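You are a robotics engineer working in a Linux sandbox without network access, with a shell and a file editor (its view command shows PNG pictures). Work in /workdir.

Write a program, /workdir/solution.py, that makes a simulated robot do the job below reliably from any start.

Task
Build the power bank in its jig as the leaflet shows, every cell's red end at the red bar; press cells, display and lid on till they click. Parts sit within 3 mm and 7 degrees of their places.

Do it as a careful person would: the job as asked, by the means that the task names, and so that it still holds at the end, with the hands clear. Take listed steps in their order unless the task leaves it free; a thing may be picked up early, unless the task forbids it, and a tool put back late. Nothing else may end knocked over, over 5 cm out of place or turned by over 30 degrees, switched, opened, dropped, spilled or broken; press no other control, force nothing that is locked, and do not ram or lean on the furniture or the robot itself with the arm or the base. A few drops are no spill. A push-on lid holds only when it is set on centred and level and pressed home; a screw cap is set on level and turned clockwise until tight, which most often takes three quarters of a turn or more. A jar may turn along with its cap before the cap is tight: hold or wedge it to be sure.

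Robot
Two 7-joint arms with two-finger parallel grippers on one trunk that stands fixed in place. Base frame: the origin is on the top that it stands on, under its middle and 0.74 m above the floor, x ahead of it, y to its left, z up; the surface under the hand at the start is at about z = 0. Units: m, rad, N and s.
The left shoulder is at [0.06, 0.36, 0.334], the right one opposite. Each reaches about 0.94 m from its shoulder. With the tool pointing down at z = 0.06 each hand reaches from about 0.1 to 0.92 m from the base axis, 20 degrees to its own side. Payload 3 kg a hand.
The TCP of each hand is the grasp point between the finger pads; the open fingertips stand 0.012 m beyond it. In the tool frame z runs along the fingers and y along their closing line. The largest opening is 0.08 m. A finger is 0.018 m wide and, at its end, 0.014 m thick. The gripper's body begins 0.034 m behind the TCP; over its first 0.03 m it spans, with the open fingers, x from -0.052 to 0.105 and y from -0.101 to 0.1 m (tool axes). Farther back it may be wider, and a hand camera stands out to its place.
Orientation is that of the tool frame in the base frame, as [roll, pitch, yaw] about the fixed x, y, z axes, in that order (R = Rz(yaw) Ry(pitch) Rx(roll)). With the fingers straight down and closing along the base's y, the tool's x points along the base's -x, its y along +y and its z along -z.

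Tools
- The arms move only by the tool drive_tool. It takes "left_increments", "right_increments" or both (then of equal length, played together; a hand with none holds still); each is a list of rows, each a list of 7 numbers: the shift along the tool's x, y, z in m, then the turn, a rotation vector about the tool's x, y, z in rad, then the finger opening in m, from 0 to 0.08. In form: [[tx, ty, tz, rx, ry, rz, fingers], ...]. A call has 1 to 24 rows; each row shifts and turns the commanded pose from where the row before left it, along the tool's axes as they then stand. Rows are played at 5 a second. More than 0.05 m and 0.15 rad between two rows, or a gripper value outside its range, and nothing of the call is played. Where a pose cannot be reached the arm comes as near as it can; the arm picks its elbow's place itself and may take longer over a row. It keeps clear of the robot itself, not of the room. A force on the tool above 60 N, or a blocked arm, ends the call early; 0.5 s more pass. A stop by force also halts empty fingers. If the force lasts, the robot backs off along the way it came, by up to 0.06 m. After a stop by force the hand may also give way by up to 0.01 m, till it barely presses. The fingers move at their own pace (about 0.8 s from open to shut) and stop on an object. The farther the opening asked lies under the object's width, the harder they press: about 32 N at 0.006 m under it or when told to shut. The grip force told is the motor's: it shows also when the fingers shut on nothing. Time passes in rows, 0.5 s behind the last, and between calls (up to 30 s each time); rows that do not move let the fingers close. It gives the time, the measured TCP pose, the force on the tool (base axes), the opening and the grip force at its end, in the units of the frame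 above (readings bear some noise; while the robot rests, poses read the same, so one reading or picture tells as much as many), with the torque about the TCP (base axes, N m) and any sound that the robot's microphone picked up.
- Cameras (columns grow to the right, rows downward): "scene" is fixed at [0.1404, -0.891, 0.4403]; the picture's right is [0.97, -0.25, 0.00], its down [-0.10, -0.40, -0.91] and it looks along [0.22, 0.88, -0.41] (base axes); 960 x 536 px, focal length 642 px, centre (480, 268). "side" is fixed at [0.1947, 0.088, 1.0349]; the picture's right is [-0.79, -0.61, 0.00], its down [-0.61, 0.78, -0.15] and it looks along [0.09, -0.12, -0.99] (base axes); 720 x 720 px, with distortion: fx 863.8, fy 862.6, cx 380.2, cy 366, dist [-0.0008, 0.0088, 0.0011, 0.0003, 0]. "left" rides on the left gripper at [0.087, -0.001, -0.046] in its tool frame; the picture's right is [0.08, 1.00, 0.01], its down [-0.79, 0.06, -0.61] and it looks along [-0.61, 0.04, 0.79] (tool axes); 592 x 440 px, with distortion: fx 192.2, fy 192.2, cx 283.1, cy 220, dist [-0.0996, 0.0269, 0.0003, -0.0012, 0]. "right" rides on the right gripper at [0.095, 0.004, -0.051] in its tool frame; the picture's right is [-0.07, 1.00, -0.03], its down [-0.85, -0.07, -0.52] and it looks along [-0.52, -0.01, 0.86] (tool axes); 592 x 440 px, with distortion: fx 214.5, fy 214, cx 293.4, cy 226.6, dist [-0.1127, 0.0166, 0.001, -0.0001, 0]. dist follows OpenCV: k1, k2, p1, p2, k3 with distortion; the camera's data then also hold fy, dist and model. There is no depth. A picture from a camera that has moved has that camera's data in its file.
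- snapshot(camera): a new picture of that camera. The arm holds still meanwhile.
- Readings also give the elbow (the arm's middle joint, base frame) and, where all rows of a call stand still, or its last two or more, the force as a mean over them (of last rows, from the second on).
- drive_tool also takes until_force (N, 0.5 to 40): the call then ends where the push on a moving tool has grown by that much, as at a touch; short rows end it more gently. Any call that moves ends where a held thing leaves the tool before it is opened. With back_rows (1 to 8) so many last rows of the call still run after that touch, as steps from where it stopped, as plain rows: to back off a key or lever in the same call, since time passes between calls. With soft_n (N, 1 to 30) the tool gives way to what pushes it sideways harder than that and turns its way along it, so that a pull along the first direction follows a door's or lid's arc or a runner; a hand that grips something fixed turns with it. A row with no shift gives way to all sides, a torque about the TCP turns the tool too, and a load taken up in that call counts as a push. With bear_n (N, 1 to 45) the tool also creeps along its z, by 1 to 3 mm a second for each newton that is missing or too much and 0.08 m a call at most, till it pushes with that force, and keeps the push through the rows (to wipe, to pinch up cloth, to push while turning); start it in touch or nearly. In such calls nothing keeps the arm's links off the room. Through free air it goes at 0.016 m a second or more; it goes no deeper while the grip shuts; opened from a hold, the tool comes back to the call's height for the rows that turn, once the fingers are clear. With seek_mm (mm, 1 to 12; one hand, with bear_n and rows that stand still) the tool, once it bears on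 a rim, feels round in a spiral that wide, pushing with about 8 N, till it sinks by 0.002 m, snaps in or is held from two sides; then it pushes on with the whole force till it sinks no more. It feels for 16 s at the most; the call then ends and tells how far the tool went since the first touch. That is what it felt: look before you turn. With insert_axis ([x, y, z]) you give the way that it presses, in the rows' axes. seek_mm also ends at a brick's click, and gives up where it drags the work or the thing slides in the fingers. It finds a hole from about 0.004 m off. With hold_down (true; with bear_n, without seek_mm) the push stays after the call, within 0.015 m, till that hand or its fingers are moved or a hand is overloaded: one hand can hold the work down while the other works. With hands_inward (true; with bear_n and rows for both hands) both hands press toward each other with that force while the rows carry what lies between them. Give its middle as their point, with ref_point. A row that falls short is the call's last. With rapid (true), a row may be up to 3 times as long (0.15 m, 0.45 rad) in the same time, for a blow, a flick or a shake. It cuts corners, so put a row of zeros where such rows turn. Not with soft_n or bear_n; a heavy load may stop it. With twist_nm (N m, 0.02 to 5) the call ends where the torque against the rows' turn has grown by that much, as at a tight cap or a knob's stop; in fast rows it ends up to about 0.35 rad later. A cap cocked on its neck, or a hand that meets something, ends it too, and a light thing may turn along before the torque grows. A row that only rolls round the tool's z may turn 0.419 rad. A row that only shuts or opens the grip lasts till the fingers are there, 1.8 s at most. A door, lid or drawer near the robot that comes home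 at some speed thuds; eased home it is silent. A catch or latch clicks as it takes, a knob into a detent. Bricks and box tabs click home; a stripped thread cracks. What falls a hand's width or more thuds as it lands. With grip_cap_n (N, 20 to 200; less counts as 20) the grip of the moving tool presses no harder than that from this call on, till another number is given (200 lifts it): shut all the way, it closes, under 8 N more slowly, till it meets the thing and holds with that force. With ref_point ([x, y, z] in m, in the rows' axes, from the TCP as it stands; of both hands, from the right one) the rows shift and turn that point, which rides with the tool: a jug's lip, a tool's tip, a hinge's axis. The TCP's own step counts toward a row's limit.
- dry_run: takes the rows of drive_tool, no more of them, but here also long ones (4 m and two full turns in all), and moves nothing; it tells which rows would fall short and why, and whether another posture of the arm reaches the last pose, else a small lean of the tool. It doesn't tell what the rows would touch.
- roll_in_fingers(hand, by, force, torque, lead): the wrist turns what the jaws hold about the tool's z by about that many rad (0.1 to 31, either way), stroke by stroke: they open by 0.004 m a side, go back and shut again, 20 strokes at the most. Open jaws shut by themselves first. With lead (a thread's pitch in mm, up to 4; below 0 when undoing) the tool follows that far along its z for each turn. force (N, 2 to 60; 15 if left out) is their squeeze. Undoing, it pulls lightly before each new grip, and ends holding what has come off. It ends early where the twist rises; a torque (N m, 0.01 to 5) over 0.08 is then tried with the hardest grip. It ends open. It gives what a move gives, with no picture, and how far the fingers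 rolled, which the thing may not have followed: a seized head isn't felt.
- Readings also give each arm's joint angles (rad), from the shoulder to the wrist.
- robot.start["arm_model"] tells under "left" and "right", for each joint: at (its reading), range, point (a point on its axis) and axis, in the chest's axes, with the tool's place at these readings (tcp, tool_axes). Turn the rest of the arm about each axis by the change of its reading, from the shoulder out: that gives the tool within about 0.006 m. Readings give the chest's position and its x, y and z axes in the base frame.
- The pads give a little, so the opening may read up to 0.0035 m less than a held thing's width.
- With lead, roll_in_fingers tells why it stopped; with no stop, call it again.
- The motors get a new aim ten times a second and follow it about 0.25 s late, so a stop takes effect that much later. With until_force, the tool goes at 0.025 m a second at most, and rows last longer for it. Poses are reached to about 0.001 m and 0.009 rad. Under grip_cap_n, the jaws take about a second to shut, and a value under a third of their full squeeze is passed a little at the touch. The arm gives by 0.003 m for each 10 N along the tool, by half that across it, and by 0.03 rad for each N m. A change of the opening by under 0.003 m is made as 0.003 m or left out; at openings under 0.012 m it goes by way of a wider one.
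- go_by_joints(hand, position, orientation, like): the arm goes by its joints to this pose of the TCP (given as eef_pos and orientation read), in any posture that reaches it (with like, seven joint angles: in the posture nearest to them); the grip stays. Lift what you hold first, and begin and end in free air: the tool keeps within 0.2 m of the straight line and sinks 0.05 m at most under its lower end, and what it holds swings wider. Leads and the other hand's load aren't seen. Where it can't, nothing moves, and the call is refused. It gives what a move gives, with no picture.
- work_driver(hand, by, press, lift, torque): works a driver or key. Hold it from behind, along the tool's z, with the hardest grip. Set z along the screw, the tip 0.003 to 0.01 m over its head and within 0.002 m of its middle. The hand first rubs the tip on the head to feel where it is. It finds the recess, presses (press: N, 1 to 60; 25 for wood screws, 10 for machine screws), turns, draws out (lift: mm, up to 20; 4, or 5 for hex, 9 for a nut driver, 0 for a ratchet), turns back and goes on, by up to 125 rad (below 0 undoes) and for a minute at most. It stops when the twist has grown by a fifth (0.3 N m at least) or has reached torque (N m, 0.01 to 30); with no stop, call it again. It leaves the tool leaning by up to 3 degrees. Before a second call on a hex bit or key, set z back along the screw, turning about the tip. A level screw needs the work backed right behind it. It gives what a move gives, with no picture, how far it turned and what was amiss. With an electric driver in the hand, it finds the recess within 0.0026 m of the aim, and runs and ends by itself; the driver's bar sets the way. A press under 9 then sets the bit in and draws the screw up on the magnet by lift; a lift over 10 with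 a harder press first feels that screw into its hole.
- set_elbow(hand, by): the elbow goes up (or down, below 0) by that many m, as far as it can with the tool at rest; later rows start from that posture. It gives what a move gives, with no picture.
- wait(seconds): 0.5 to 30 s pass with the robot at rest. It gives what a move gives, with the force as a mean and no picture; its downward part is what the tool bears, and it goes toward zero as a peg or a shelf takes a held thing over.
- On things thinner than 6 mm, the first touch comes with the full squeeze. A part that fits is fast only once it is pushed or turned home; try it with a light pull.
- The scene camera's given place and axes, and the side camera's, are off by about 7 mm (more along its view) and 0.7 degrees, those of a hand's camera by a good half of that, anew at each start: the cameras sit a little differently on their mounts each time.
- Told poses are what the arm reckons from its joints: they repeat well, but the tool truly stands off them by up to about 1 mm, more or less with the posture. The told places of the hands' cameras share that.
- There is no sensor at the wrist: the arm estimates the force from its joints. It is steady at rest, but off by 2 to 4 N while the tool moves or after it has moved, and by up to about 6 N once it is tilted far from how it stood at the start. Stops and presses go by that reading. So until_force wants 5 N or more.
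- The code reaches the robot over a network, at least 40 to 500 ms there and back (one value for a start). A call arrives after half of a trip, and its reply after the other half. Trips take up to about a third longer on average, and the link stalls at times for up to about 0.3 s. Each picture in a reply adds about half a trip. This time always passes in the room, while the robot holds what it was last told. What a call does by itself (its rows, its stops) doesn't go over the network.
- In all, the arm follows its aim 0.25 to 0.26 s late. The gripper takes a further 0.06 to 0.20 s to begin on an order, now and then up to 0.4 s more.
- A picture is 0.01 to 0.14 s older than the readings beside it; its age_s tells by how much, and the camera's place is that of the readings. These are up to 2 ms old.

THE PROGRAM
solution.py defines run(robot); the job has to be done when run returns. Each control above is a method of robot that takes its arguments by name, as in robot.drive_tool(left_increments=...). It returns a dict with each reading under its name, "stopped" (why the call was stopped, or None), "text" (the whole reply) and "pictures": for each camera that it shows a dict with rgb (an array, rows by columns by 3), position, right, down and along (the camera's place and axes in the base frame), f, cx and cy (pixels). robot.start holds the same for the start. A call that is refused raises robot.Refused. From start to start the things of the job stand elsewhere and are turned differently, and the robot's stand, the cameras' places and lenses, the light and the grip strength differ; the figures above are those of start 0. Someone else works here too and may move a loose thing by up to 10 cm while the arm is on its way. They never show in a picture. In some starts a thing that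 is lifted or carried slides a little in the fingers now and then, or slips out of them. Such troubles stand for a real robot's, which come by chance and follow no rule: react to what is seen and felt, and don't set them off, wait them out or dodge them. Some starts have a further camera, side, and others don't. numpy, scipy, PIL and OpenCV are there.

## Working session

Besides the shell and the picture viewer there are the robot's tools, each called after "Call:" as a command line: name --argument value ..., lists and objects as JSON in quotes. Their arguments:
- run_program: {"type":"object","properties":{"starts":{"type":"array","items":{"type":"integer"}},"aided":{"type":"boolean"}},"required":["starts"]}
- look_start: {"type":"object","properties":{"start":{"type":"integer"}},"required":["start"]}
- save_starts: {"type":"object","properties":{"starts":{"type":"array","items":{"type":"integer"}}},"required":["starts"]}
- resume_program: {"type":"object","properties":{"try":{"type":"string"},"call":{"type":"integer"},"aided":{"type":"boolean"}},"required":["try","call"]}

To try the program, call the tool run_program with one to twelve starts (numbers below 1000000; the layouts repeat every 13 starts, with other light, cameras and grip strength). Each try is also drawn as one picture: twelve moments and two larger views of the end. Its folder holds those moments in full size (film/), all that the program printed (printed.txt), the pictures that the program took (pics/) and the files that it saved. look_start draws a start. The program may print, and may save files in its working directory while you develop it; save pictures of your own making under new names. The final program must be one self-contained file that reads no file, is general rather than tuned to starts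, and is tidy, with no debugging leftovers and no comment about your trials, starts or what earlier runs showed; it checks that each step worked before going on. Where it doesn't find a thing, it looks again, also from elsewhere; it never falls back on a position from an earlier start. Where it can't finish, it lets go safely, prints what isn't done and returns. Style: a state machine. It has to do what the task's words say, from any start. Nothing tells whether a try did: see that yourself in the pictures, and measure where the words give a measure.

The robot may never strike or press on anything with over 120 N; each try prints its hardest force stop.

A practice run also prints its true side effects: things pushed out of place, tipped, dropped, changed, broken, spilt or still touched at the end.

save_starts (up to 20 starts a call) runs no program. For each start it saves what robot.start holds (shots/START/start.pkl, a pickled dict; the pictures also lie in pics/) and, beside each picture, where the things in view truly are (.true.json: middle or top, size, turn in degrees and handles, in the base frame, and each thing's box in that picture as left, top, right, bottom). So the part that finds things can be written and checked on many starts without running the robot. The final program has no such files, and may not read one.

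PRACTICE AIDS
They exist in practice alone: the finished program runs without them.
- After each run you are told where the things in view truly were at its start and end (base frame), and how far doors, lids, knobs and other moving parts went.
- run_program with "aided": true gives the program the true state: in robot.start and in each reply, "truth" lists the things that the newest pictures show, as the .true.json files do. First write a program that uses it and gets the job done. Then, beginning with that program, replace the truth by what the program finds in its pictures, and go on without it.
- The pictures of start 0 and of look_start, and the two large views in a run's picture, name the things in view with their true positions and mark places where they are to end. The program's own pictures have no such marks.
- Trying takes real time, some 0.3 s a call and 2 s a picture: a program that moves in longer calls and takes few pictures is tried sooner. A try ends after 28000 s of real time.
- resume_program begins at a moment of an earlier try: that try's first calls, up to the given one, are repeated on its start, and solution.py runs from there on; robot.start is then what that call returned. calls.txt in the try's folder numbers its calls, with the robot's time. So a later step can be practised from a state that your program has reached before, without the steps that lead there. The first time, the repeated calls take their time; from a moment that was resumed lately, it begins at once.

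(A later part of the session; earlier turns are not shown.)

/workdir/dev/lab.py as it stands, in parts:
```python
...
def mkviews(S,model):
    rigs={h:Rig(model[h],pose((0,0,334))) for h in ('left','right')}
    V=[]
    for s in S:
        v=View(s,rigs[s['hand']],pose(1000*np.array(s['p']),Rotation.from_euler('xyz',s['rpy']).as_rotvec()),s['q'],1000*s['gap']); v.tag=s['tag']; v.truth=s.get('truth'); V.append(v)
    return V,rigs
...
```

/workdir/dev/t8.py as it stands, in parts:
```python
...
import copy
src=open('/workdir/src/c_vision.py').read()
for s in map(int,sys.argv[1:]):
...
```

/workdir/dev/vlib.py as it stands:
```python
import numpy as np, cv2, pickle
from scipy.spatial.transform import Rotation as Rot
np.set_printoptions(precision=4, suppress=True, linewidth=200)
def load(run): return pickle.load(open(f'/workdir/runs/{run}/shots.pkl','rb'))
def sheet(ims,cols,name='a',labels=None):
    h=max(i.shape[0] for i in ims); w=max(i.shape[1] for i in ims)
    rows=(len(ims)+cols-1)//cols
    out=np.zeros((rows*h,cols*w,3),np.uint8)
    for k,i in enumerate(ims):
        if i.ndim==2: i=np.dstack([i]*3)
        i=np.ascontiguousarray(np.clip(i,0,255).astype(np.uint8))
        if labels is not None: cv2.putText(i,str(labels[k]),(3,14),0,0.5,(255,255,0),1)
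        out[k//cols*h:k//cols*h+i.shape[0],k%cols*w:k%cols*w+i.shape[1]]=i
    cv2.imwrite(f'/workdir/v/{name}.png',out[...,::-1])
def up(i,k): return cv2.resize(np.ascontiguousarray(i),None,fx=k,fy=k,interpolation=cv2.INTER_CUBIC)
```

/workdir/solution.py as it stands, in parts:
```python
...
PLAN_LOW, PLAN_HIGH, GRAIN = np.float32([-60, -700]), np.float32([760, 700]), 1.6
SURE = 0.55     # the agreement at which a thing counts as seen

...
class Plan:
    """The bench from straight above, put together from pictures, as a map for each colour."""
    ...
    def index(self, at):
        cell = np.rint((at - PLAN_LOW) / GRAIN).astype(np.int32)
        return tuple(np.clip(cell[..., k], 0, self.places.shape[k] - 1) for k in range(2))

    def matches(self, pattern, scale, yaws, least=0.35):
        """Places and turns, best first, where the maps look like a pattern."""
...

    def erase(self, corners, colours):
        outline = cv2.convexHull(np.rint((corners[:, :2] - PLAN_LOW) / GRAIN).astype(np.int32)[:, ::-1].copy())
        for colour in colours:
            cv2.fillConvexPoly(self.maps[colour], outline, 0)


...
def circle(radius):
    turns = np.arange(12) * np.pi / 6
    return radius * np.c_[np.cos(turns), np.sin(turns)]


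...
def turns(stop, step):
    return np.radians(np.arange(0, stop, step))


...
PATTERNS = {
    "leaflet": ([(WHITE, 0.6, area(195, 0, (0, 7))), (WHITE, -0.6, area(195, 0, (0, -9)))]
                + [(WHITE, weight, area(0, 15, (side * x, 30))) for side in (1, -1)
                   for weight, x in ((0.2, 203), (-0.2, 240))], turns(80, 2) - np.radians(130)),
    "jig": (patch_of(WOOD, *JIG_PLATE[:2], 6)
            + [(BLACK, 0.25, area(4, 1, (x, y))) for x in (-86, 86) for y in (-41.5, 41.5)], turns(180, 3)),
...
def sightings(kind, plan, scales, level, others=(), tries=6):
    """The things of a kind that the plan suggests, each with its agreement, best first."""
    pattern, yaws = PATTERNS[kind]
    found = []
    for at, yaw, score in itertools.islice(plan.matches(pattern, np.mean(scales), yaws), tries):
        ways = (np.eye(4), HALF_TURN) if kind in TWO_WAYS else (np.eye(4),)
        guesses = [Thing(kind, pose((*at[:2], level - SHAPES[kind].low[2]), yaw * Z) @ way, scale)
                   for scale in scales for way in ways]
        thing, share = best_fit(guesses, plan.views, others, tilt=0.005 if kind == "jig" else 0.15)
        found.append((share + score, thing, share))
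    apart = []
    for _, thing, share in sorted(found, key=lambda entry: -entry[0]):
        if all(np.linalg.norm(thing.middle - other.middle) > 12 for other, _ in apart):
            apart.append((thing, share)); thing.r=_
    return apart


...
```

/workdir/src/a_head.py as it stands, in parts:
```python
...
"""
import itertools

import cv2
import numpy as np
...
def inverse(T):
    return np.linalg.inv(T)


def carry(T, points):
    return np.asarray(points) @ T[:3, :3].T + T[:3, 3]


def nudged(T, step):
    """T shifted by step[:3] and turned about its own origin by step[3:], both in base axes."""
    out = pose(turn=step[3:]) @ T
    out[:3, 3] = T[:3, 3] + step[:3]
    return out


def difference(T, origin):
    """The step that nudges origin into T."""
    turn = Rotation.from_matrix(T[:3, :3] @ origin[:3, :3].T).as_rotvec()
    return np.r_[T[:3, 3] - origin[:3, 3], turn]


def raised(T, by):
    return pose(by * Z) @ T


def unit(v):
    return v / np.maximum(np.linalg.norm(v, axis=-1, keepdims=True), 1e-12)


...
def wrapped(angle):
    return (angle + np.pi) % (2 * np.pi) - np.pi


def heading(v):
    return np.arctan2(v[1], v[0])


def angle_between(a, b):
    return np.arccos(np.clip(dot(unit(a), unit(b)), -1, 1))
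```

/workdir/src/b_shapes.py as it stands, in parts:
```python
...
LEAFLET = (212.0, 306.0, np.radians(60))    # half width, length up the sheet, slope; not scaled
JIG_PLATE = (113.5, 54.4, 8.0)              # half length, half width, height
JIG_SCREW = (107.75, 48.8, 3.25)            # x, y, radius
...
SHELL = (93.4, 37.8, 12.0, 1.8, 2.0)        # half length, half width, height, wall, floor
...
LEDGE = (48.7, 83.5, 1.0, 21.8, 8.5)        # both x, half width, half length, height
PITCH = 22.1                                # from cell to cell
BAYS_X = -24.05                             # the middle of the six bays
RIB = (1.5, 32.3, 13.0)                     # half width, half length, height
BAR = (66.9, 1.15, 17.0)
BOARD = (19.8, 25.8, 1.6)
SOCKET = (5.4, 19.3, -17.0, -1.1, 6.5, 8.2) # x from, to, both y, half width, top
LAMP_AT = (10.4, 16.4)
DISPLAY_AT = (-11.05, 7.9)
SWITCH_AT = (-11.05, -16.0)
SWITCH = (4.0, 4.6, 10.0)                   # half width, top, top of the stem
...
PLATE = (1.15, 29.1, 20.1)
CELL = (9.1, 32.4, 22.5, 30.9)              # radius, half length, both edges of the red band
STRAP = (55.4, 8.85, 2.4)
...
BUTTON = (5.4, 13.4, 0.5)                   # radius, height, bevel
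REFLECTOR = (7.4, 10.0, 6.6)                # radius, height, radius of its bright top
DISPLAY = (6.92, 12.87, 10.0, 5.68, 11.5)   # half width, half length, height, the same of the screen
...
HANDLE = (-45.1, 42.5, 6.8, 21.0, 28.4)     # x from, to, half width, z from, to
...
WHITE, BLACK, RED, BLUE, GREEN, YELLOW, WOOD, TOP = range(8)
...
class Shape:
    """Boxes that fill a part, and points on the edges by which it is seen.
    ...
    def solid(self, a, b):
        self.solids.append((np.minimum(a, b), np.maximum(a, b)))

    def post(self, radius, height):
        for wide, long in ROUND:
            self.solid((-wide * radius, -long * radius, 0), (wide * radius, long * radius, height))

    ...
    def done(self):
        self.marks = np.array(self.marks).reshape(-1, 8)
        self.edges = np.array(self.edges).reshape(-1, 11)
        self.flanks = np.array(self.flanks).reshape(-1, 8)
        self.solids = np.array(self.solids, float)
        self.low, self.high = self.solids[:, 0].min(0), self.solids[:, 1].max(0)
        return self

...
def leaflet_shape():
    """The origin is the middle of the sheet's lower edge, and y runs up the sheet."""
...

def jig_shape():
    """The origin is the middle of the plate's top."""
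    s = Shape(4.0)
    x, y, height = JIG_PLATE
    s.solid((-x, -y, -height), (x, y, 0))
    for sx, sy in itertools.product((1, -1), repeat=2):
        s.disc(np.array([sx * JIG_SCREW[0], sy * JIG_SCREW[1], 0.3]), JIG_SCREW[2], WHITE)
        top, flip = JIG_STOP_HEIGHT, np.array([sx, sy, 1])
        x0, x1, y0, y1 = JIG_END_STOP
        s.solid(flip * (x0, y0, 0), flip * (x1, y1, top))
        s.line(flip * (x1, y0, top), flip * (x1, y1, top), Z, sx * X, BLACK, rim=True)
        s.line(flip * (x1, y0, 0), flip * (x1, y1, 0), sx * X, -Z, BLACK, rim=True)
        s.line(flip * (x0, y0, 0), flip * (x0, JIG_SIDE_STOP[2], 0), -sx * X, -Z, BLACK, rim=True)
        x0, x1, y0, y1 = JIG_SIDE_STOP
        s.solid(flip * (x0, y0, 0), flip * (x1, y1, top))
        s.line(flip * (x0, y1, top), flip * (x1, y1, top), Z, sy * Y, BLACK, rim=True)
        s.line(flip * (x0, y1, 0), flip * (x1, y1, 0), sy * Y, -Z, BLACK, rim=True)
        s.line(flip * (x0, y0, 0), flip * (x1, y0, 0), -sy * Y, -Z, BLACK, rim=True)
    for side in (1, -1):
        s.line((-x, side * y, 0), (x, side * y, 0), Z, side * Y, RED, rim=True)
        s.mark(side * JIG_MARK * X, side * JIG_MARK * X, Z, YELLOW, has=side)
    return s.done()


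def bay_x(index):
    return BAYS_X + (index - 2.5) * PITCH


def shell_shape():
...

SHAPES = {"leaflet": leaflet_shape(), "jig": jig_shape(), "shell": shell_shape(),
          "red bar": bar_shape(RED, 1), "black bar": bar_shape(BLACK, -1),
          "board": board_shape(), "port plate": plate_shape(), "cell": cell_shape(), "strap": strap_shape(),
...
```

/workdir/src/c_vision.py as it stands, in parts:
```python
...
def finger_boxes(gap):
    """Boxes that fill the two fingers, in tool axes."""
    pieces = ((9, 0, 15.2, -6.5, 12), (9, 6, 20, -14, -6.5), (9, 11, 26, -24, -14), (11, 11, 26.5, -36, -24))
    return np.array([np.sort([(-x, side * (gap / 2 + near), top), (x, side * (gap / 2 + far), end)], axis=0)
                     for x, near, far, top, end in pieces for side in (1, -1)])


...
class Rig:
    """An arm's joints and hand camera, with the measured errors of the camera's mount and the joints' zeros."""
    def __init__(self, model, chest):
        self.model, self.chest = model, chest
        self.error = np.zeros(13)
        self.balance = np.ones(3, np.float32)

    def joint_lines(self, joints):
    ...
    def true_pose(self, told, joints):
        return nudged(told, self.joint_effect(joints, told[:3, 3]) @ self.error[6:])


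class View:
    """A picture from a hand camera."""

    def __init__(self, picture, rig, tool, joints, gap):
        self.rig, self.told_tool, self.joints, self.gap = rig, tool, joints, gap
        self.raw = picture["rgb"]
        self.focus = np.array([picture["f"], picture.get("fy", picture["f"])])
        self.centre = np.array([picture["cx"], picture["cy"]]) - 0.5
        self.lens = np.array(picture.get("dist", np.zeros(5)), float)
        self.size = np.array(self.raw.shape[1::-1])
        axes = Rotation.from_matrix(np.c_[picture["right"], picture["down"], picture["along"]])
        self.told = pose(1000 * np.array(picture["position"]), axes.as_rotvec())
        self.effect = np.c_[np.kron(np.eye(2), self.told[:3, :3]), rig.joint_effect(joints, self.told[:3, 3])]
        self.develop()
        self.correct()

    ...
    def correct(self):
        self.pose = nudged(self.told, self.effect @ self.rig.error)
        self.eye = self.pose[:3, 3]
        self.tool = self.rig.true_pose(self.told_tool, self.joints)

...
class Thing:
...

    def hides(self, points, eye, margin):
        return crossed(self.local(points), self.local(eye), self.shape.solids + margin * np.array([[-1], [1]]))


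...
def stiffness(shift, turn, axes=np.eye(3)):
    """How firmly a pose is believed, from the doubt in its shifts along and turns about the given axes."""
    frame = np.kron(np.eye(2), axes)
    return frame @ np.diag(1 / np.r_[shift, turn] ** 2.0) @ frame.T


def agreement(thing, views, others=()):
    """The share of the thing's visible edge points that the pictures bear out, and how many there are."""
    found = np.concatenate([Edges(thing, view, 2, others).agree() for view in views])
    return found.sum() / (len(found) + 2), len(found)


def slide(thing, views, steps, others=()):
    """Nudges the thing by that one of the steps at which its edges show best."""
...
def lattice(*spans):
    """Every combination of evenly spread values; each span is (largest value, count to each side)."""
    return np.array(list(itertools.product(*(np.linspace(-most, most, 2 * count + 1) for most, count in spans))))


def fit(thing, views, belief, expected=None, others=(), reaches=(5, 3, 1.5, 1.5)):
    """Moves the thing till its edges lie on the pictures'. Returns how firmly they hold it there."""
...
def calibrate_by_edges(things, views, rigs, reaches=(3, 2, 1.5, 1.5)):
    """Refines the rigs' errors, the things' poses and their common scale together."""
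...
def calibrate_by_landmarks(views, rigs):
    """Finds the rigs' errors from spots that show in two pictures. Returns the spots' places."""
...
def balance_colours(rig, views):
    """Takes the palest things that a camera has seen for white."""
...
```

```bash
cd /workdir
python - <<'E'
p='/workdir/src/c_vision.py'; s=open(p).read()
s=s.replace('''        self.error = np.zeros(13)
''','''        self.camera = np.eye(4)     # in tool axes
        self.error = np.zeros(13)
''')
s=s.replace('''    def __init__(self, picture, rig, tool, joints, gap):
        self.rig, self.told_tool, self.joints, self.gap = rig, tool, joints, gap''','''    def __init__(self, picture, rig, joints, gap):
        self.rig, self.joints, self.gap = rig, joints, gap''')
s=s.replace("self.rig.true_pose(self.told_tool, self.joints)","self.rig.true_pose(self.told @ inverse(self.rig.camera), self.joints)")
s=s.replace('''    def hides(self, points''','''    def corners(self, margin=0):
        return self.place(list(itertools.product(*zip(self.shape.low - margin, self.shape.high + margin))))

    def at(self, other_pose):
        return Thing(self.kind, other_pose, self.scale)

    def distances(self, points):
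        """How far each point lies outside the thing; below 0 inside it."""
        local = self.local(points)[:, None]
        beyond = np.maximum(self.shape.solids[:, 0] - local, local - self.shape.solids[:, 1])
        return self.scale * (np.linalg.norm(np.maximum(beyond, 0), axis=-1) + np.minimum(beyond.max(-1), 0)).min(1)

    def hides(self, points''')
open(p,'w').write(s)
p='/workdir/dev/lab.py'; s=open(p).read()
s=s.replace("v=View(s,rigs[s['hand']],pose(1000*np.array(s['p']),Rotation.from_euler('xyz',s['rpy']).as_rotvec()),s['q'],1000*s['gap']);","v=View(s,rigs[s['hand']],s['q'],1000*s['gap']); v.rig.camera=inverse(pose(1000*np.array(s['p']),Rotation.from_euler('xyz',s['rpy']).as_rotvec()))@v.told; v.correct();")
open(p,'w').write(s)
p='/workdir/src/b_shapes.py'; s=open(p).read()
s=s.replace('''def jig_shape():''','''def trunk_shape():
    """The post between the arms, in base axes."""
    s = Shape(0)
    s.post(60, 80)
    s.solid((-110, -30, 80), (102, 30, 128))
    s.solid((-200, -25, 128), (45, 25, 300))
    return s.done()


def foot_shape():
    s = Shape(0)
    s.post(72, 300)
    return s.done()


def beyond_shape():
    """Whatever stands beyond the end of the bench."""
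    s = Shape(0)
    s.solid((0, -900, 0), (900, 400, 300))
    return s.done()


def jig_shape():''')
s=s.replace('''SHAPES = {"leaflet": leaflet_shape(), "jig": jig_shape(), "shell": shell_shape(),
          "red bar"''','''SHAPES = {"leaflet": leaflet_shape(), "trunk": trunk_shape(), "foot": foot_shape(), "beyond": beyond_shape(),
          "jig": jig_shape(), "shell": shell_shape(), "red bar"''')
open(p,'w').write(s)
p='/workdir/src/d_find.py'; s=open(p).read()
s=s.replace("; thing.r=_","")
s=s.replace('''    def erase(self, corners, colours):''','''    def erase(self, corners, colours=range(TOP)):''')
open(p,'w').write(s)
p='/workdir/src/a_head.py'; s=open(p).read()
s=s.replace("import itertools\n","import itertools\nfrom collections import namedtuple\n")
open(p,'w').write(s)
E
cat > src/e_arm.py <<'E'


# ------------------------------------------------------------------------------------------ the arms

DOWN = pose(turn=np.pi * Y)     # fingers down, camera toward the robot
TIP = 12.0                      # from the TCP to the fingertips
WIDEST = 80.0
WRIST_MIDDLE, WRIST_RANGE = 0.785, 2.86
TOUCH = 6.0                     # N


def tool_pose(at, yaw=0.0, pitch=0.0):
    return pose(at, yaw * Z) @ DOWN @ pose(turn=pitch * Y)


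def backed(tool, by):
    return tool @ pose(-by * Z)


class Setback(Exception):
    """Something didn't go as planned; the step is taken up again from a fresh look."""


class Arm:
    def __init__(self, robot, name):
        start = robot.start
        chest = pose(1000 * np.array(start["chest position"]))
        chest[:3, :3] = np.array(start["chest axes"]).T
        self.robot, self.name, self.rig = robot, name, Rig(start["arm_model"][name], chest)
        self.read(start)
        self.aim, self.opening = self.told, min(self.gap, WIDEST)
        self.shoulder = self.rig.joint_lines(self.joints)[1][1]
        self.side = np.sign(self.shoulder[1])
        self.looks = 0
        self.view(start["pictures"][name])

    def read(self, reply):
        def reading(key):
            return np.array(reply[f"{self.name}_{key}"], float)

        self.told = pose(1000 * reading("eef_pos"), Rotation.from_euler("xyz", reading("orientation")).as_rotvec())
        self.joints, self.force, self.gap = reading("joint angles"), reading("wrist_force"), 1000 * reading("finger_gap")
        self.stopped, self.text = reply.get("stopped"), reply.get("text", "")

    @property
    def pose(self):
        return self.rig.true_pose(self.told, self.joints)

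    def view(self, picture):
        """The camera's place is told more finely than the tool's, so the offset between the two is averaged."""
        view = View(picture, self.rig, self.joints, self.gap)
        self.looks += 1
        self.rig.camera = nudged(self.rig.camera, difference(inverse(self.told) @ view.told, self.rig.camera) / self.looks)
        return view

    def look(self):
        return self.view(self.robot.snapshot(camera=self.name)["pictures"][self.name])

    def eye_at(self, place, yaw, pitch, distance=0):
        """The tool pose from which the camera faces a place at this distance."""
        camera = tool_pose((0, 0, 0), yaw, pitch) @ self.rig.camera
        return tool_pose(place - carry(camera, distance * Z), yaw, pitch)

    def easy_yaw(self, at):
        """The yaw at which the wrist is in the middle of its range."""
        return heading(at - self.shoulder) - self.side * WRIST_MIDDLE

    def coordinates(self, tool):
        """A tool pose as place, lean and the yaw to which the wrist has to be wound."""
        lean = unit(np.cross(-Z, tool[:3, 2])) * angle_between(-Z, tool[:3, 2])
        easy = self.easy_yaw(tool[:3, 3])
        return np.r_[tool[:3, 3], lean, easy + wrapped(heading(-(pose(turn=-lean) @ tool)[:3, 0]) - easy)]

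    def strain(self, tool):
        """How awkward a pose is for the arm; over 1 it is out of the question."""
        wound = abs(self.coordinates(tool)[6] - self.easy_yaw(tool[:3, 3])) / (WRIST_RANGE - 0.25)
        stretch = abs(np.linalg.norm((backed(tool, 210)[:3, 3] - self.shoulder)[:2]) - 490) / 310
        return max(wound, stretch) ** 3

    def between(self, start, stops, stride, turn=0.14):
        """Poses that lead from start through the stops, at most stride and turn apart."""
        poses = []
        for a, b in itertools.pairwise(map(self.coordinates, [start, *stops])):
            way = b - a
            count = max(np.linalg.norm(way[:3]) / stride, (np.linalg.norm(way[3:6]) + abs(way[6])) / turn, 1)
            for at in np.linspace(a, b, int(np.ceil(count)) + 1)[1:]:
                poses.append(pose(at[:3], at[3:6]) @ tool_pose((0, 0, 0), at[6]))
        return poses

    def rows(self, poses):
        """The rows that lead through the poses, rounded as the robot rounds them, and where they end."""
        rows, aim = [], self.aim
        for target in poses:
            row = np.r_[difference(inverse(aim) @ target, np.eye(4)), self.opening]
            rows.append((row / (1000, 1000, 1000, 1, 1, 1, 1000)).round(4).tolist())
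            aim = aim @ pose(1000 * np.array(rows[-1][:3]), rows[-1][3:6])
        return {f"{self.name}_increments": rows}, aim

    def reaches(self, *stops):
        poses = self.between(self.aim, stops, 900, 2.0)
        return not any("fall short" in key for key in self.robot.dry_run(**self.rows(poses[:24])[0]))

    def feel(self, *stops, stride=45, opening=None, rest=0, **options):
        """Drives through the stops and rests for so many rows. Returns why it was stopped, if it was."""
        if opening is not None:
            self.opening = float(np.clip(opening, 0, WIDEST))
        poses = self.between(self.aim, stops, stride)
        poses += [stops[-1] if stops else self.aim] * rest
        for first in range(0, len(poses), 24):
            rows, aim = self.rows(poses[first:first + 24])
            self.read(self.robot.drive_tool(**rows, **options))
            self.aim = self.pose if "commanded pose is now" in self.text else aim
            if self.stopped:
                break
        return self.stopped

    def drive(self, *stops, **options):
        if self.feel(*stops, **options):
            raise Setback(f"the {self.name} arm was stopped: {self.stopped}")

    def home_in(self, target, tolerance=0.2, tries=6, **options):
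        """Comes down on a pose precisely. The arm leaves out tiny steps, so each try starts with a hop."""
        for attempt in range(tries):
            self.drive(nudged(target, np.array([0, 0, 5, 0, 0, 0.025])), raised(target, 2.5), target, rest=2, **options)
            error = difference(self.pose, target)
            self.aim = nudged(self.aim, error / min(attempt + 1, 3))
            if max(np.linalg.norm(error[:2]), abs(error[2]) / 2, 80 * np.abs(error[3:]).max()) < tolerance:
                return
        if np.linalg.norm(error[:3]) > 1.5:
            raise Setback(f"the {self.name} arm doesn't get to its place")
E
cat > src/f_bench.py <<'E'


# ----------------------------------------------------------------------------------------- the bench

KIT = {"lid": 1, "shell": 1, "board": 1, "strap": 1, "cell": 6, "red bar": 1, "black bar": 1, "port plate": 1,
       "display": 1, "reflector": 1, "button": 1}
AMPLE = 15.0    # clearance beyond which more doesn't matter


def skin(boxes, spacing):
    """Points on the faces of boxes."""
    points = []
    for low, high in boxes:
        lines = [np.linspace(a, b, int(np.ceil((b - a) / spacing)) + 1) for a, b in zip(low, high)]
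        grid = np.stack(np.meshgrid(*lines), -1).reshape(-1, 3)
        points.append(grid[((grid == low) | (grid == high)).any(1)])
    return np.concatenate(points)


FINGER_SKIN = skin(finger_boxes(2), 4)
HAND_SKIN = skin([((-34, -105, -100), (34, 105, -31)), ((-55, -30, -110), (0, 30, -31)),
                  ((0, -25, -110), (125, 25, -28)), ((-65, -65, -300), (65, 65, -110))], 14)


def hand_points(gap):
    return np.r_[FINGER_SKIN + np.outer(np.sign(FINGER_SKIN[:, 1]), Y) * (gap / 2 - 1), HAND_SKIN]


class Bench:
    """What is known of the bench: fixtures to keep off, the jig, loose parts and those that are built in."""

    def __init__(self, arms):
        self.level, self.scale, self.jig = -4.0, 1.0, None
        self.fixtures = [Thing("trunk", np.eye(4), 1)] + [Thing("foot", pose(arm.shoulder * (1, 1, 0)), 1) for arm in arms]
        self.loose, self.built = [], []

    @property
    def parts(self):
        return ([self.jig] if self.jig else []) + self.built + self.loose

    def clearance(self, points, without=None):
        least = min(AMPLE, points[:, 2].min() - self.level)
        low, high = points.min(0) - AMPLE, points.max(0) + AMPLE
        for thing in self.fixtures + self.parts:
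            corners = thing.corners()
            if thing is not without and (corners.max(0) > low).all() and (corners.min(0) < high).all():
                near = ((points > corners.min(0) - AMPLE) & (points < corners.max(0) + AMPLE)).all(1)
                least = thing.distances(points[near]).min(initial=least)
        return least

    def find_fixtures(self, plan):
        """The leaflets stand in a row at the back, and the bench ends square to that row."""
        pattern, yaws = PATTERNS["leaflet"]
        stands = []
        for at, yaw, _ in itertools.islice(plan.matches(pattern, 1, yaws, 0.55), 12):
            offsets = [np.abs(carry(inverse(stand), at)) for stand in stands]
            if at[0] > 330 and at[1] > -400 and all(along > 450 and across < 60 for along, across, _ in offsets):
                stand = pose((*at[:2], self.level + 2), yaw * Z)
                leaflet = Thing("leaflet", stand @ pose(turn=LEAFLET[2] * X), 1)
                fit(leaflet, plan.views, stiffness((10, 10, 3), (1e-4, 1e-4, 0.03)), reaches=(10, 6, 3))
                self.fixtures.append(leaflet)
                stands.append(leaflet.pose @ pose(turn=-LEAFLET[2] * X))
        row = min(stands, key=lambda stand: abs(stand[1, 3]), default=pose(500 * X, -np.pi / 2 * Z))
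        counts, ends = np.histogram(carry(inverse(row), plan.places[plan.maps[TOP] > 0.5])[:, 0], np.arange(300, 900, 5))
        self.fixtures.append(Thing("beyond", row @ pose(ends[np.argmax(counts <= 0.15 * counts.max())] * X), 1))

    def blank_known(self, plan):
        for thing in self.fixtures:
            if thing.kind == "leaflet":
                plan.erase(carry(thing.pose, [(side * x, y, 0) for side in (1, -1) for x, y in ((216, -12), (260, 700))]))
            elif thing.kind == "beyond":
                plan.erase(thing.corners(8))
        for side in itertools.product((1, -1), repeat=2) if self.jig else ():
            plan.erase(self.jig.place(np.c_[circle(5) + np.multiply(side, JIG_SCREW[:2]), np.zeros(12)]))
        for thing in self.built + self.loose:
            plan.erase(thing.corners(1))

    def find_jig(self, plan):
        self.blank_known(plan)
        for jig, share in sightings("jig", plan, (0.93, 0.97, 1.01, 1.05, 1.09), self.level, tries=2)[:1]:
            if share > 0.4:
                self.jig = jig
                self.measure()

    def measure(self):
        self.scale = self.jig.scale
        self.level = self.jig.pose[2, 3] - self.scale * JIG_PLATE[2]

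    def missing(self, kind):
        return KIT[kind] - sum(thing.kind == kind for thing in self.parts)

    def find_parts(self, plan):
        """Adds those of the missing parts that the plan's pictures show."""
        for kind in filter(self.missing, KIT):
            self.blank_known(plan)
            level = self.level + (7 if kind in ("board", "strap") else 4)
            for thing, share in sightings(kind, plan, (self.scale,), level, self.parts, self.missing(kind) + 4):
                if self.missing(kind) and share > SURE and thing.corners()[:, 2].min() > self.level - 4:
                    self.loose.append(thing)


# --------------------------------------------------------------------------------- grips and seats

# Where the fingertips end, the line they close along, the part's width there, and the room left on each side.
Grip = namedtuple("Grip", "at across width room")
GRIPS = {
    "shell": [Grip((bay_x(3), 0, 6.5), X, PITCH + 2 * RIB[0], 1.8)],
    "red bar": [Grip((0, 0, BAR[2] - 4.8), Y, 2 * BAR[1], 6)],
    "black bar": [Grip((0, 0, BAR[2] - 4.8), Y, 2 * BAR[1], 6)],
    "board": [Grip((13, np.mean(SOCKET[2:4]), 5.0), Y, SOCKET[3] - SOCKET[2] + 2 * SOCKET[4], 3)],
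    "port plate": [Grip((0, 0, PLATE[2] - 4.8), X, 2 * PLATE[0], 6)],
    "cell": [Grip((0, 0, 1.5), Y, 2 * CELL[1], 4), Grip((0, 0, -3), X, 2 * CELL[0], 3)],
    "strap": [Grip((0, 0, -0.8), Y, 2 * STRAP[1], 3)],
    "button": [Grip((0, 0, BUTTON[1] - 5.8), Y, 2 * BUTTON[0], 3)],
    "reflector": [Grip((0, 0, REFLECTOR[1] - 4), Y, 2 * REFLECTOR[0], 3)],
    "display": [Grip((0, 0, DISPLAY[2] - 3), Y, 2 * DISPLAY[1], 3)],
    "lid": [Grip((0, 0, HANDLE[3] - 4), Y, 2 * HANDLE[2], 6)],
}
LEANS = [(0, 0), (0, 0.25), (0, 0.5), (0, 0.75), (0.2, 0), (0.3, 0), (0.4, 0), (0, 1.0)]    # about the tool's x and y

# Turns that leave a part as it was.
SPINS = [pose(turn=turn * Z) for turn in turns(360, 15)]
SAME = {"cell": [pose(turn=turn * Y) for turn in (0, 0.3, -0.3, 0.6, -0.6, 0.9, -0.9)], "button": SPINS,
        "reflector": SPINS, "strap": SPINS[::12], "display": SPINS[::12]}

# A part, the part it sits in and where, how far above its seat it can first touch, and whether it clicks home.
Step = namedtuple("Step", "kind base at entry clicks")
STEPS = [Step("shell", "jig", (0, 0, 0), 7, False),
         Step("red bar", "shell", (BAYS_X, 34.1, SHELL[4]), 11, False),
         Step("black bar", "shell", (BAYS_X, -34.1, SHELL[4]), 11, False),
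         Step("board", "shell", (66.5, 0, LEDGE[4]), 6, False),
         Step("port plate", "shell", (90.2, 0, SHELL[4]), 11, False),
         *[Step("cell", "shell", (bay_x(bay), 0, SHELL[4] + CELL[0]), 17, True) for bay in range(6)],
         Step("strap", "shell", (BAYS_X, 0, SHELL[4] + 2 * CELL[0]), 3, False),
         Step("display", "board", (*DISPLAY_AT, BOARD[2]), 3, True),
         Step("reflector", "board", (*LAMP_AT, BOARD[2]), 3, False),
         Step("button", "board", (*SWITCH_AT, SWITCH[1]), 6, False),
         Step("lid", "shell", (0, 0, SHELL[2]), 15, True)]
LET_GO = 2.0    # how far each finger opens to leave a part

# A way to move a part: the tool's poses at both ends, and how far above its seat the fingers have to let go.
Move = namedtuple("Move", "cost arm grip pick place drop")


def tool_in(grip, scale, flip, roll, pitch):
    """The tool's pose in the axes of the gripped part."""
    tips = pose(scale * np.array(grip.at) + 6 * abs(np.sin(pitch)) * Z)
    tips[:3, :3] = np.c_[np.cross(Z, flip * grip.across), flip * grip.across, -Z]
    return backed(tips @ pose(turn=(roll, pitch, 0)), TIP)


def opening_for(grip, scale):
    return min(scale * grip.width + 2 * grip.room, WIDEST)


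def moves(bench, arms, part, seat):
    """Ways to take a part to a seat with the hand clear of everything else, the more upright ones first."""
    def at_pick(tool, grip):
        points = hand_points(opening_for(grip, part.scale))
        room = min(bench.clearance(carry(backed(tool, back), points), part) for back in (0, 12))
        return (np.inf if room < 0.8 else 0.3 * max(0, 1 - room / 4)), 0

    def at_seat(tool, grip):
        points = carry(tool, hand_points(part.scale * grip.width + LET_GO))
        drop = 0
        while drop < 14 and (room := bench.clearance(points + drop * Z, part)) < 0.1:
            drop += max(0.1 - room, 0.2)
        return (np.inf if drop >= 14 else 0.15 * drop), drop

    def options(at, tool, grip, judge):
        found = {arm: [] for arm in arms}
        for same in SAME.get(part.kind, SPINS[:1]):
            placed = at @ same @ tool
            strains = {arm: arm.strain(placed) for arm in arms}
            cost, drop = judge(placed, grip) if min(strains.values()) < 1 else (np.inf, 0)
            for arm in arms:
                if strains[arm] < 1 and cost < np.inf:
                    found[arm].append((cost + strains[arm] + angle_between(placed[:3, 2], -Z), placed, drop))
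        return {arm: sorted(entries, key=lambda entry: entry[0]) for arm, entries in found.items()}

    for roll, pitch in LEANS:
        found = []
        for grip, flip, sign in itertools.product(GRIPS[part.kind], (1, -1), (1, -1) if roll or pitch else (1,)):
            picks = options(part.pose, tool_in(grip, part.scale, flip, sign * roll, sign * pitch), grip, at_pick)
            places = options(seat, tool_in(grip, part.scale, flip, 0, sign * pitch), grip, at_seat)
            for arm in arms:
                found += [Move(first + second, arm, grip, pick, place, drop)
                          for first, pick, _ in picks[arm][:6] for second, place, drop in places[arm][:1]]
        yield from sorted(found, key=lambda move: move.cost)
E
cat > src/g_job.py <<'E'


# ------------------------------------------------------------------------------------------- the job

# Places of the camera for the left hand (x, y, yaw, pitch); those of the right hand mirror them.
OVERVIEW = [(370, 370, 0, 0.45), (370, 210, 0, 0.45), (370, 50, 0, 0.45), (220, 20, -0.9, 0.45),
            (200, 130, -0.6, 0.55), (300, 250, 0, 0.58), (300, 380, 0, 0.58)]
ORBIT = [(0.5, 0), (0.5, 0.5), (-0.5, 0.5), (-0.5, 0), (-1.5, 0), (-1.5, 0.5), (-2.5, 0.3), (-2.5, 0)]
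OVERVIEW_HEIGHT = 260
TRIES = 6       # setbacks that one step may have


def levelled(part):
    """The part's pose without the turn that doesn't show or the tilt that is too slight to be real."""
    if part.kind == "cell":
        axis = part.pose[:3, 1]
        return pose(part.pose[:3, 3], (heading(axis) - np.pi / 2) * Z) @ pose(turn=np.arcsin(axis[2]) * X)
    if angle_between(part.pose[:3, 2], Z) * part.radius < 1.2:
        return pose(part.pose[:3, 3], heading(part.pose[:3, 0]) * Z)
    return part.pose


def nearest_same(kind, target, to):
    """Of the poses that leave a part as it is at the target, the one that is turned least from another."""
    if kind in ("cell", "button", "reflector"):
        axis = 1 if kind == "cell" else 2
        turn = unit(np.cross(to[:3, axis], target[:3, axis])) * angle_between(to[:3, axis], target[:3, axis])
        return nudged(to, np.r_[target[:3, 3] - to[:3, 3], turn])
    return min((target @ same for same in SAME.get(kind, SPINS[:1])), key=lambda T: np.linalg.norm(difference(T, to)[3:]))


class Job:
    """The state machine: each state is a method that returns the next one."""

    def __init__(self, robot):
        self.robot = robot
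        self.arms = [Arm(robot, name) for name in ("right", "left")]
        self.bench = Bench(self.arms)
        self.steps = list(STEPS)
        self.arm = self.arms[0]
        self.part = self.move = self.hold = self.aside = None
        self.setbacks = 0

    def run(self):
        state = self.start
        while state:
            try:
                state = state()
            except (Setback, self.robot.Refused) as trouble:
                print(f"Setback: {trouble}")
                self.setbacks += 1
                state = self.recover if self.setbacks < TRIES else self.give_up

    # Getting about

    def way(self, arm, goal, then=()):
        """Stops that take the hand and what it holds to a pose, clear of everything; None if there are none."""
        points = hand_points(arm.opening)
        held = self.part if self.hold is not None and arm is self.arm else None
        if held:
            points = np.r_[points, carry(self.hold, skin(held.scale * held.shape.solids, 8))]
        for height, detour in itertools.product((70, 140, 230, 330), (False, True)):
            up, over = (raised(end, max(0, self.bench.level + height - end[2, 3])) for end in (arm.aim, goal))
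            halfway = (arm.coordinates(up) + arm.coordinates(over)) / 2
            stops = [up, *[tool_pose((330, 0.6 * halfway[1], halfway[2]), halfway[6])] * detour, over]
            needed = min(8, self.bench.clearance(carry(up, points), held) - 1)
            if all(self.bench.clearance(carry(T, points), held) > needed for T in arm.between(up, stops[1:], 30, 0.25)):
                if arm.reaches(*stops, goal, *then):
                    return [*stops, goal]
                if detour:
                    return None
        return None

    def go(self, goal, arm=None, **options):
        arm = arm or self.arm
        stops = self.way(arm, goal)
        if not stops:
            raise Setback(f"the {arm.name} hand has no clear way")
        arm.drive(*stops, stride=45 if self.hold is None else 30, **options)

    def park(self, arm):
        place = tool_pose((410, 410 * arm.side, 340))
        if np.linalg.norm(difference(arm.aim, place)) > 5:
            self.go(place, arm)

    def use(self, arm):
        self.park(self.arms[arm is self.arms[0]])
        self.arm = arm

    def look_down_on(self, place, yaw, height=140):
        """A picture from straight above a place, or from as near to that as the hand gets."""
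        arm = self.arm
        inward = unit((300 * X - place) * (1, 1, 0))
        for higher, aside, turn in itertools.product((0, 60, 130), (0, 60, 120), (0, 0.8, -0.8, 1.6, -1.6)):
            tool = arm.eye_at(np.r_[place[:2], self.bench.level + height + higher] + aside * inward, yaw + turn, 0.4)
            if arm.strain(tool) < 1 and self.bench.clearance(carry(tool, hand_points(WIDEST))) > 8:
                if stops := self.way(arm, tool):
                    arm.drive(*stops, rest=2)
                    return arm.look()
        raise Setback("no place to look from")

    # What the states share

    @property
    def step(self):
        return self.steps[0]

    @property
    def base(self):
        return next(thing for thing in self.bench.parts if thing.kind == self.step.base)

    @property
    def seat(self):
        if self.aside is not None:
            return self.aside
        return self.base.pose @ pose(self.bench.scale * np.array(self.step.at))

    def overview(self, arm):
        self.use(arm)
        for x, y, yaw, pitch in OVERVIEW:
            arm.drive(arm.eye_at(np.array([x, y * arm.side, OVERVIEW_HEIGHT]), yaw * arm.side, pitch), rest=2)
            yield arm.look()

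    def refit_base(self, views):
        others = self.bench.parts
        fit(self.base, views, stiffness((0.5, 0.5, 0.01), (1e-4, 1e-4, 0.007)), others=others, reaches=(2, 1.5, 1.5))

    def sight(self, part, views, span=4.0):
        """Fits a resting part to fresh pictures. Tells whether the newest one bears it out."""
        others, height = self.bench.parts, 0.5 if len(views) == 1 else 3
        slide(part, views, lattice((span, 6), (span, 6), (0, 0), (0, 0), (0, 0), (0.05, 1)), others)
        fit(part, views, stiffness((3, 3, height), (height / 30, height / 30, 0.1)), others=others, reaches=(3, 2, 1.5))
        part.pose = levelled(part)
        fit(part, views, stiffness((3, 3, height), (1e-4, 1e-4, 0.1)), others=others, reaches=(1.5, 1.5))
        return agreement(part, views[-1:], others)[0] > 0.4

    def choose_move(self):
        for move in itertools.islice(moves(self.bench, self.arms, self.part, self.seat), 150):
            self.use(move.arm)
            over_pick, over_seat = raised(move.pick, 60), raised(move.place, 50)
            if self.way(move.arm, over_pick, then=(move.pick, over_pick, over_seat, move.place)):
                return move
        raise Setback(f"no hand gets at the {self.part.kind}")

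    # The states

    def start(self):
        for arm in self.arms:
            x, y, z = arm.aim[:3, 3]
            arm.drive(raised(arm.aim, max(0, 330 - z)), tool_pose((410, y, 340)), opening=WIDEST)
        return self.survey

    def survey(self):
        views, rigs = [], [arm.rig for arm in self.arms]
        for arm in self.arms:
            views += self.overview(arm)
            for yaw, pitch in ORBIT:
                arm.drive(arm.eye_at(310 * X, yaw * arm.side, pitch, 240), rest=2)
                views.append(arm.look())
            balance_colours(arm.rig, views)
        calibrate_by_landmarks(views, rigs)
        plan = Plan(views, self.bench.level + 10)
        self.bench.find_fixtures(plan)
        self.bench.find_jig(plan)
        if not self.bench.jig:
            raise Setback("the jig isn't in sight")
        calibrate_by_edges([self.bench.jig], views, rigs)
        self.bench.measure()
        self.bench.find_parts(plan)
        calibrate_by_edges([thing for thing in self.bench.parts if thing.kind != "cell"], views, rigs)
        self.bench.measure()
        return self.next_step

    def next_step(self):
        if not self.steps:
            return self.finish
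        self.aside = None
        wanted = [thing for thing in self.bench.loose if thing.kind == self.step.kind]
        if not wanted:
            raise Setback(f"no {self.step.kind} is in sight")
        self.part = min(wanted, key=lambda thing: np.linalg.norm(thing.middle - self.seat[:3, 3]))
        return self.approach

    def approach(self):
        part = self.part
        self.move = self.choose_move()
        arm, planned = self.arm, part.pose
        views = [self.look_down_on(part.middle, arm.coordinates(self.move.pick)[6])]
        if not self.sight(part, views):
            raise Setback(f"the {part.kind} is gone")
        back = part.scale * (part.shape.high[2] - self.move.grip.at[2]) + 6
        for _ in range(3):
            pick = nearest_same(part.kind, part.pose, planned) @ inverse(planned) @ self.move.pick
            if len(views) > 1:
                break
            self.go(backed(pick, back), opening=opening_for(self.move.grip, part.scale), rest=2)
            views.append(arm.look())
            if not self.sight(part, views, 2):
                raise Setback(f"the {part.kind} is gone")
        self.move = self.move._replace(pick=pick)
        arm.home_in(backed(pick, back - 3), 0.4)
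        return self.grasp

    def grasp(self):
        arm, part = self.arm, self.part
        arm.drive(self.move.pick, stride=3, rest=1, until_force=TOUCH + 2)
        arm.drive(opening=0, rest=3)
        view = arm.look()
        fit(part, [view], stiffness((1, 1, 0.02), (0.003, 0.003, 0.03)), others=self.bench.parts, reaches=(3, 2, 1.5, 1.5))
        self.hold = inverse(view.tool) @ part.pose
        if not -4 < arm.gap - part.scale * self.move.grip.width < 2.5:
            raise Setback(f"the fingers didn't close on the {part.kind}")
        arm.drive(raised(arm.aim, 16), stride=4)
        return self.bring

    def bring(self):
        arm, part = self.arm, self.part
        seat = nearest_same(part.kind, self.seat, self.move.place @ self.hold)
        self.go(raised(seat @ inverse(self.hold), self.step.entry + 15), rest=2)
        view = arm.look()
        part.pose = view.tool @ self.hold
        fit(part, [view], stiffness((2, 0.5, 0.02), (0.003, 0.003, 0.01), view.tool[:3, :3]), reaches=(3, 2, 1.5, 1.5))
        if agreement(part, [view])[0] < 0.4:
            raise Setback(f"the {part.kind} isn't in the fingers")
        self.hold = inverse(view.tool) @ part.pose
        self.refit_base([view])
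        return self.insert

    def insert(self):
        arm, part = self.arm, self.part
        seat = nearest_same(part.kind, self.seat, self.move.place @ self.hold)
        tool = seat @ inverse(self.hold)
        arm.home_in(raised(tool, max(self.step.entry, self.move.drop) * part.scale + 1.5))
        arm.look()
        arm.feel(raised(tool, self.move.drop - 0.3), stride=2, rest=1, until_force=TOUCH)
        arm.look()
        part.pose = arm.pose @ self.hold
        self.hold = None
        arm.drive(opening=part.scale * self.move.grip.width + 2 * LET_GO, rest=3)
        arm.drive(raised(arm.aim, 20), stride=5)
        part.pose = seat
        return self.press if self.step.clicks else self.check

    def press(self):
        arm, part = self.arm, self.part
        top = part.place(part.shape.high[2] * Z)
        tool = tool_pose(top + TIP * Z, arm.coordinates(arm.aim)[6])
        arm.drive(raised(tool, 15), opening=0, rest=4)
        arm.look()
        arm.feel(raised(tool, -2), stride=2, until_force=TOUCH)
        for _ in range(8):
            if "click" in arm.text or arm.force[2] > 46:
                break
            arm.drive(raised(arm.aim, -2.5), stride=1.3, rest=2)
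        arm.drive(raised(tool, 20), stride=6)
        return self.check

    def check(self):
        part, seat = self.part, self.part.pose
        self.arm.drive(opening=WIDEST, rest=3)
        views = [self.arm.look(), self.look_down_on(part.middle, self.arm.coordinates(self.arm.aim)[6], 150)]
        self.refit_base(views)
        self.sight(part, views, 2)
        self.bench.loose.remove(part)
        self.bench.built.append(part)
        self.steps.pop(0)
        self.setbacks = 0
        return self.next_step

    def recover(self):
        return self.give_up

    def give_up(self):
        print("Not done:", ", ".join(step.kind for step in self.steps))

    def finish(self):
        self.park(self.arm)


def run(robot):
    Job(robot).run()
E
cat > dev/hook.py <<'E'


# ======================================================================= DEV ONLY
import time, pickle, os, copy, traceback
np.set_printoptions(precision=2, suppress=True, linewidth=220)
_LOG=None; _T0=time.time()
def log(*a): print(*a,file=_LOG,flush=True)
def show(T): return np.r_[T[:3,3],Rotation.from_matrix(T[:3,:3]).as_euler('xyz',degrees=True)]
def dshow(a,b):
    d=difference(inverse(b)@a,np.eye(4)); return np.r_[d[:3],np.degrees(d[3:])]
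class Proxy:
    def __init__(s,r): s.r=r; s.start=r.start; s.Refused=r.Refused; s.n=0; s.truth=None; s.t={}
    def __getattr__(s,name):
        def call(**k):
            t=time.time(); s.n+=1; r=getattr(s.r,name)(**k); s.t[name]=s.t.get(name,0)+time.time()-t
            if r.get('truth'): s.truth=r['truth']
            if name=='drive_tool':
                extra=[l for l in r['text'].split('\n') if not l.startswith(('left_','right_','chest','clock','left joints','right joints'))]
                if extra: log(f'    [{s.n}]',' / '.join(extra)[:300])
            if name=='dry_run':
                bad=[f'{k}: {v}' for k,v in r.items() if 'fall short' in k]
                if bad and s.t.setdefault('bad',0)<60: s.t['bad']+=1; log(f'    [{s.n}] dry',bad[0][:200])
            return r
        return call
def _dump(job,name):
    import cloudless
def _wrap(cls,name,after):
    f=getattr(cls,name)
    def g(self,*a,**k): return after(f,self,*a,**k)
    g.__name__=name; setattr(cls,name,g)
def _thing(t): return (t.kind,t.pose.copy(),t.scale)
def _look(f,arm):
    r=arm.robot.snapshot(camera=arm.name); p=r['pictures'][arm.name]; v=arm.view(p); v.n=arm.robot.n; j=_JOB
    q={k:x for k,x in p.items() if k!='rgb'}; q['png']=cv2.imencode('.png',p['rgb'])[1]
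    pickle.dump(dict(pic=q,hand=arm.name,q=arm.joints,gap=arm.gap,n=v.n,state=_STATE,kind=j.part.kind if j.part else None,step=len(STEPS)-len(j.steps),hold=j.hold,truth=r.get('truth'),
        rig=(arm.rig.error,arm.rig.camera,arm.rig.balance),things=[_thing(t) for t in j.bench.parts],part=j.part and _thing(j.part)),_VIEWS); _VIEWS.flush()
    return v
_wrap(Arm,'look',_look)
def _feel(f,arm,*stops,**k):
    r=f(arm,*stops,**k)
    if 'until_force' in k or 'bear_n' in k or (_STATE=='press' and k.get('stride',9)<2) or not stops:
        log(f'    [{arm.robot.n}] feel',difference(arm.pose,stops[-1])[:3] if stops else '',f'z {arm.pose[2,3]:.2f} F',arm.force,f'gap {arm.gap:.2f}')
    return r
_wrap(Arm,'feel',_feel)
def _home(f,arm,T,*a,**k):
    n=arm.robot.n; f(arm,T,*a,**k); log('    home',arm.robot.n-n,difference(arm.pose,T)*(1,1,1,1e3,1e3,1e3))
_wrap(Arm,'home_in',_home)
def _sight(f,j,part,views,*a,**k):
    p=part.pose; r=f(j,part,views,*a,**k); log('    sight',[v.n for v in views],dshow(part.pose,p),np.array([agreement(part,[v],j.bench.parts)[0] for v in views]),f'foot {part.corners()[:,2].min()-j.bench.level:.2f}'); return r
_wrap(Job,'sight',_sight)
def _refit(f,j,views,*a,**k):
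    p=j.base.pose; r=f(j,views,*a,**k); log('    base',[v.n for v in views],dshow(j.base.pose,p),np.array(agreement(j.base,views,j.bench.parts))); return r
_wrap(Job,'refit_base',_refit)
def _save(job):
    b=job.bench
    pickle.dump(dict(level=b.level,scale=b.scale,jig=_thing(b.jig),fixtures=[_thing(t) for t in b.fixtures],loose=[_thing(t) for t in b.loose],built=[_thing(t) for t in b.built],left=len(job.steps),arm=job.arms.index(job.arm),
        arms=[({k:v for k,v in vars(a).items() if k not in('robot','rig')},vars(a.rig)) for a in job.arms],n=job.robot.n),open(f'state{job.robot.n}.pkl','wb'))
def _load(robot,path):
    d=pickle.load(open(path,'rb')); arms=iter(d['arms']); init=Arm.__init__
    def fake(a,robot,name):
        av,rv=next(arms); vars(a).update(av); a.robot=robot; a.rig=Rig(None,None); vars(a.rig).update(rv)
    Arm.__init__=fake; job=Job(robot); Arm.__init__=init; b=job.bench
    b.level,b.scale,b.jig=d['level'],d['scale'],Thing(*d['jig'])
    for k in('fixtures','loose','built'): setattr(b,k,[Thing(*t) for t in d[k]])
    job.steps=STEPS[len(STEPS)-d['left']:]; job.arm=job.arms[d['arm']]; robot.n=d['n']
    return job
def run(robot):
    global _LOG,_VIEWS,_JOB,_STATE
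    _LOG=open('log.txt','w'); _VIEWS=open('views.pkl','wb'); robot=Proxy(robot)
    job=_JOB=Job(robot) if not RESUME else _load(robot,RESUME)
    pickle.dump({a.name:(a.rig.model,a.rig.chest) for a in job.arms},open('rigs.pkl','wb'))
    def state(f,j):
        global _STATE
        _STATE=f.__name__
        if _STATE=='next_step' and j.bench.jig:
            _save(j); log(f'== step {len(STEPS)-len(j.steps)} {j.steps[0].kind if j.steps else ""} call {robot.n} t {time.time()-_T0:.0f}')
            if len(STEPS)-len(j.steps)>=UNTIL: return None
        h=j.hold; seat=j.seat if _STATE=='check' else None; base=j.base if _STATE=='check' else None
        try: r=f(j)
        except (Setback,robot.Refused) as e: log(f'  !! {_STATE} [{robot.n}]',e); raise
        if _STATE=='survey':
            log(f'  scale {j.bench.scale:.4f} level {j.bench.level:.2f}','missing',[k for k in KIT if j.bench.missing(k)],[(t.kind,t.pose[:2,3].round()) for t in j.bench.fixtures[3:]],show(j.bench.jig.pose))
        elif _STATE=='approach' and j.move: log('  approach',j.arm.name,f'grip {j.move.grip.width:.1f} cost {j.move.cost:.2f} drop {j.move.drop:.1f}',j.arm.coordinates(j.move.pick),j.arm.coordinates(j.move.place)[3:])
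        elif _STATE=='grasp' and j.hold is not None: log('  grasp',f'gap-width {j.arm.gap-j.part.scale*j.move.grip.width:.2f} hold',show(DOWN@j.hold))
        elif h is not None and j.hold is not None and h is not j.hold: log(' ',_STATE,'hold change',difference(j.hold,h)*(1,1,1,57.3,57.3,57.3))
        elif _STATE=='check': log('  check',j.part.kind,show(inverse(base.pose)@j.part.pose)/np.r_[[j.bench.scale]*3,1,1,1],'->',r and r.__name__)
        elif _STATE not in('next_step',): log(' ',_STATE,'->',r and r.__name__)
        return r
    names=[n for n in list(vars(Job))]; names=names[names.index('start'):]
    for n in names:
        if not n.startswith('_'): _wrap(Job,n,state)
    if RESUME: job.start=job.next_step
    try: job.run()
    except Exception: log(traceback.format_exc()); raise
    finally: log('END left',len(job.steps),'calls',robot.n,f't {time.time()-_T0:.0f}',{k:round(v) for k,v in robot.t.items()})
E
cat > mk.sh <<'E'
#!/bin/bash
# ./mk.sh [until] [resume state file]   -> dev solution;   ./mk.sh final -> clean solution
cd /workdir
if [ "$1" = final ]; then cat src/*.py > solution.py; else cat src/*.py dev/hook.py > solution.py; echo "UNTIL=${1:-99}; RESUME='$2'" >> solution.py; [ -n "$3" ] && cat $3 >> solution.py; fi
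python -c "exec(open('solution.py').read())" && wc -l solution.py
E
chmod +x mk.sh; sed -i '/^def _dump/,+1d' dev/hook.py; sed -i 's/SURE = 0.55 /SURE = 0.45 /' src/d_find.py; ./mk.sh
```

```text
1654 solution.py
```

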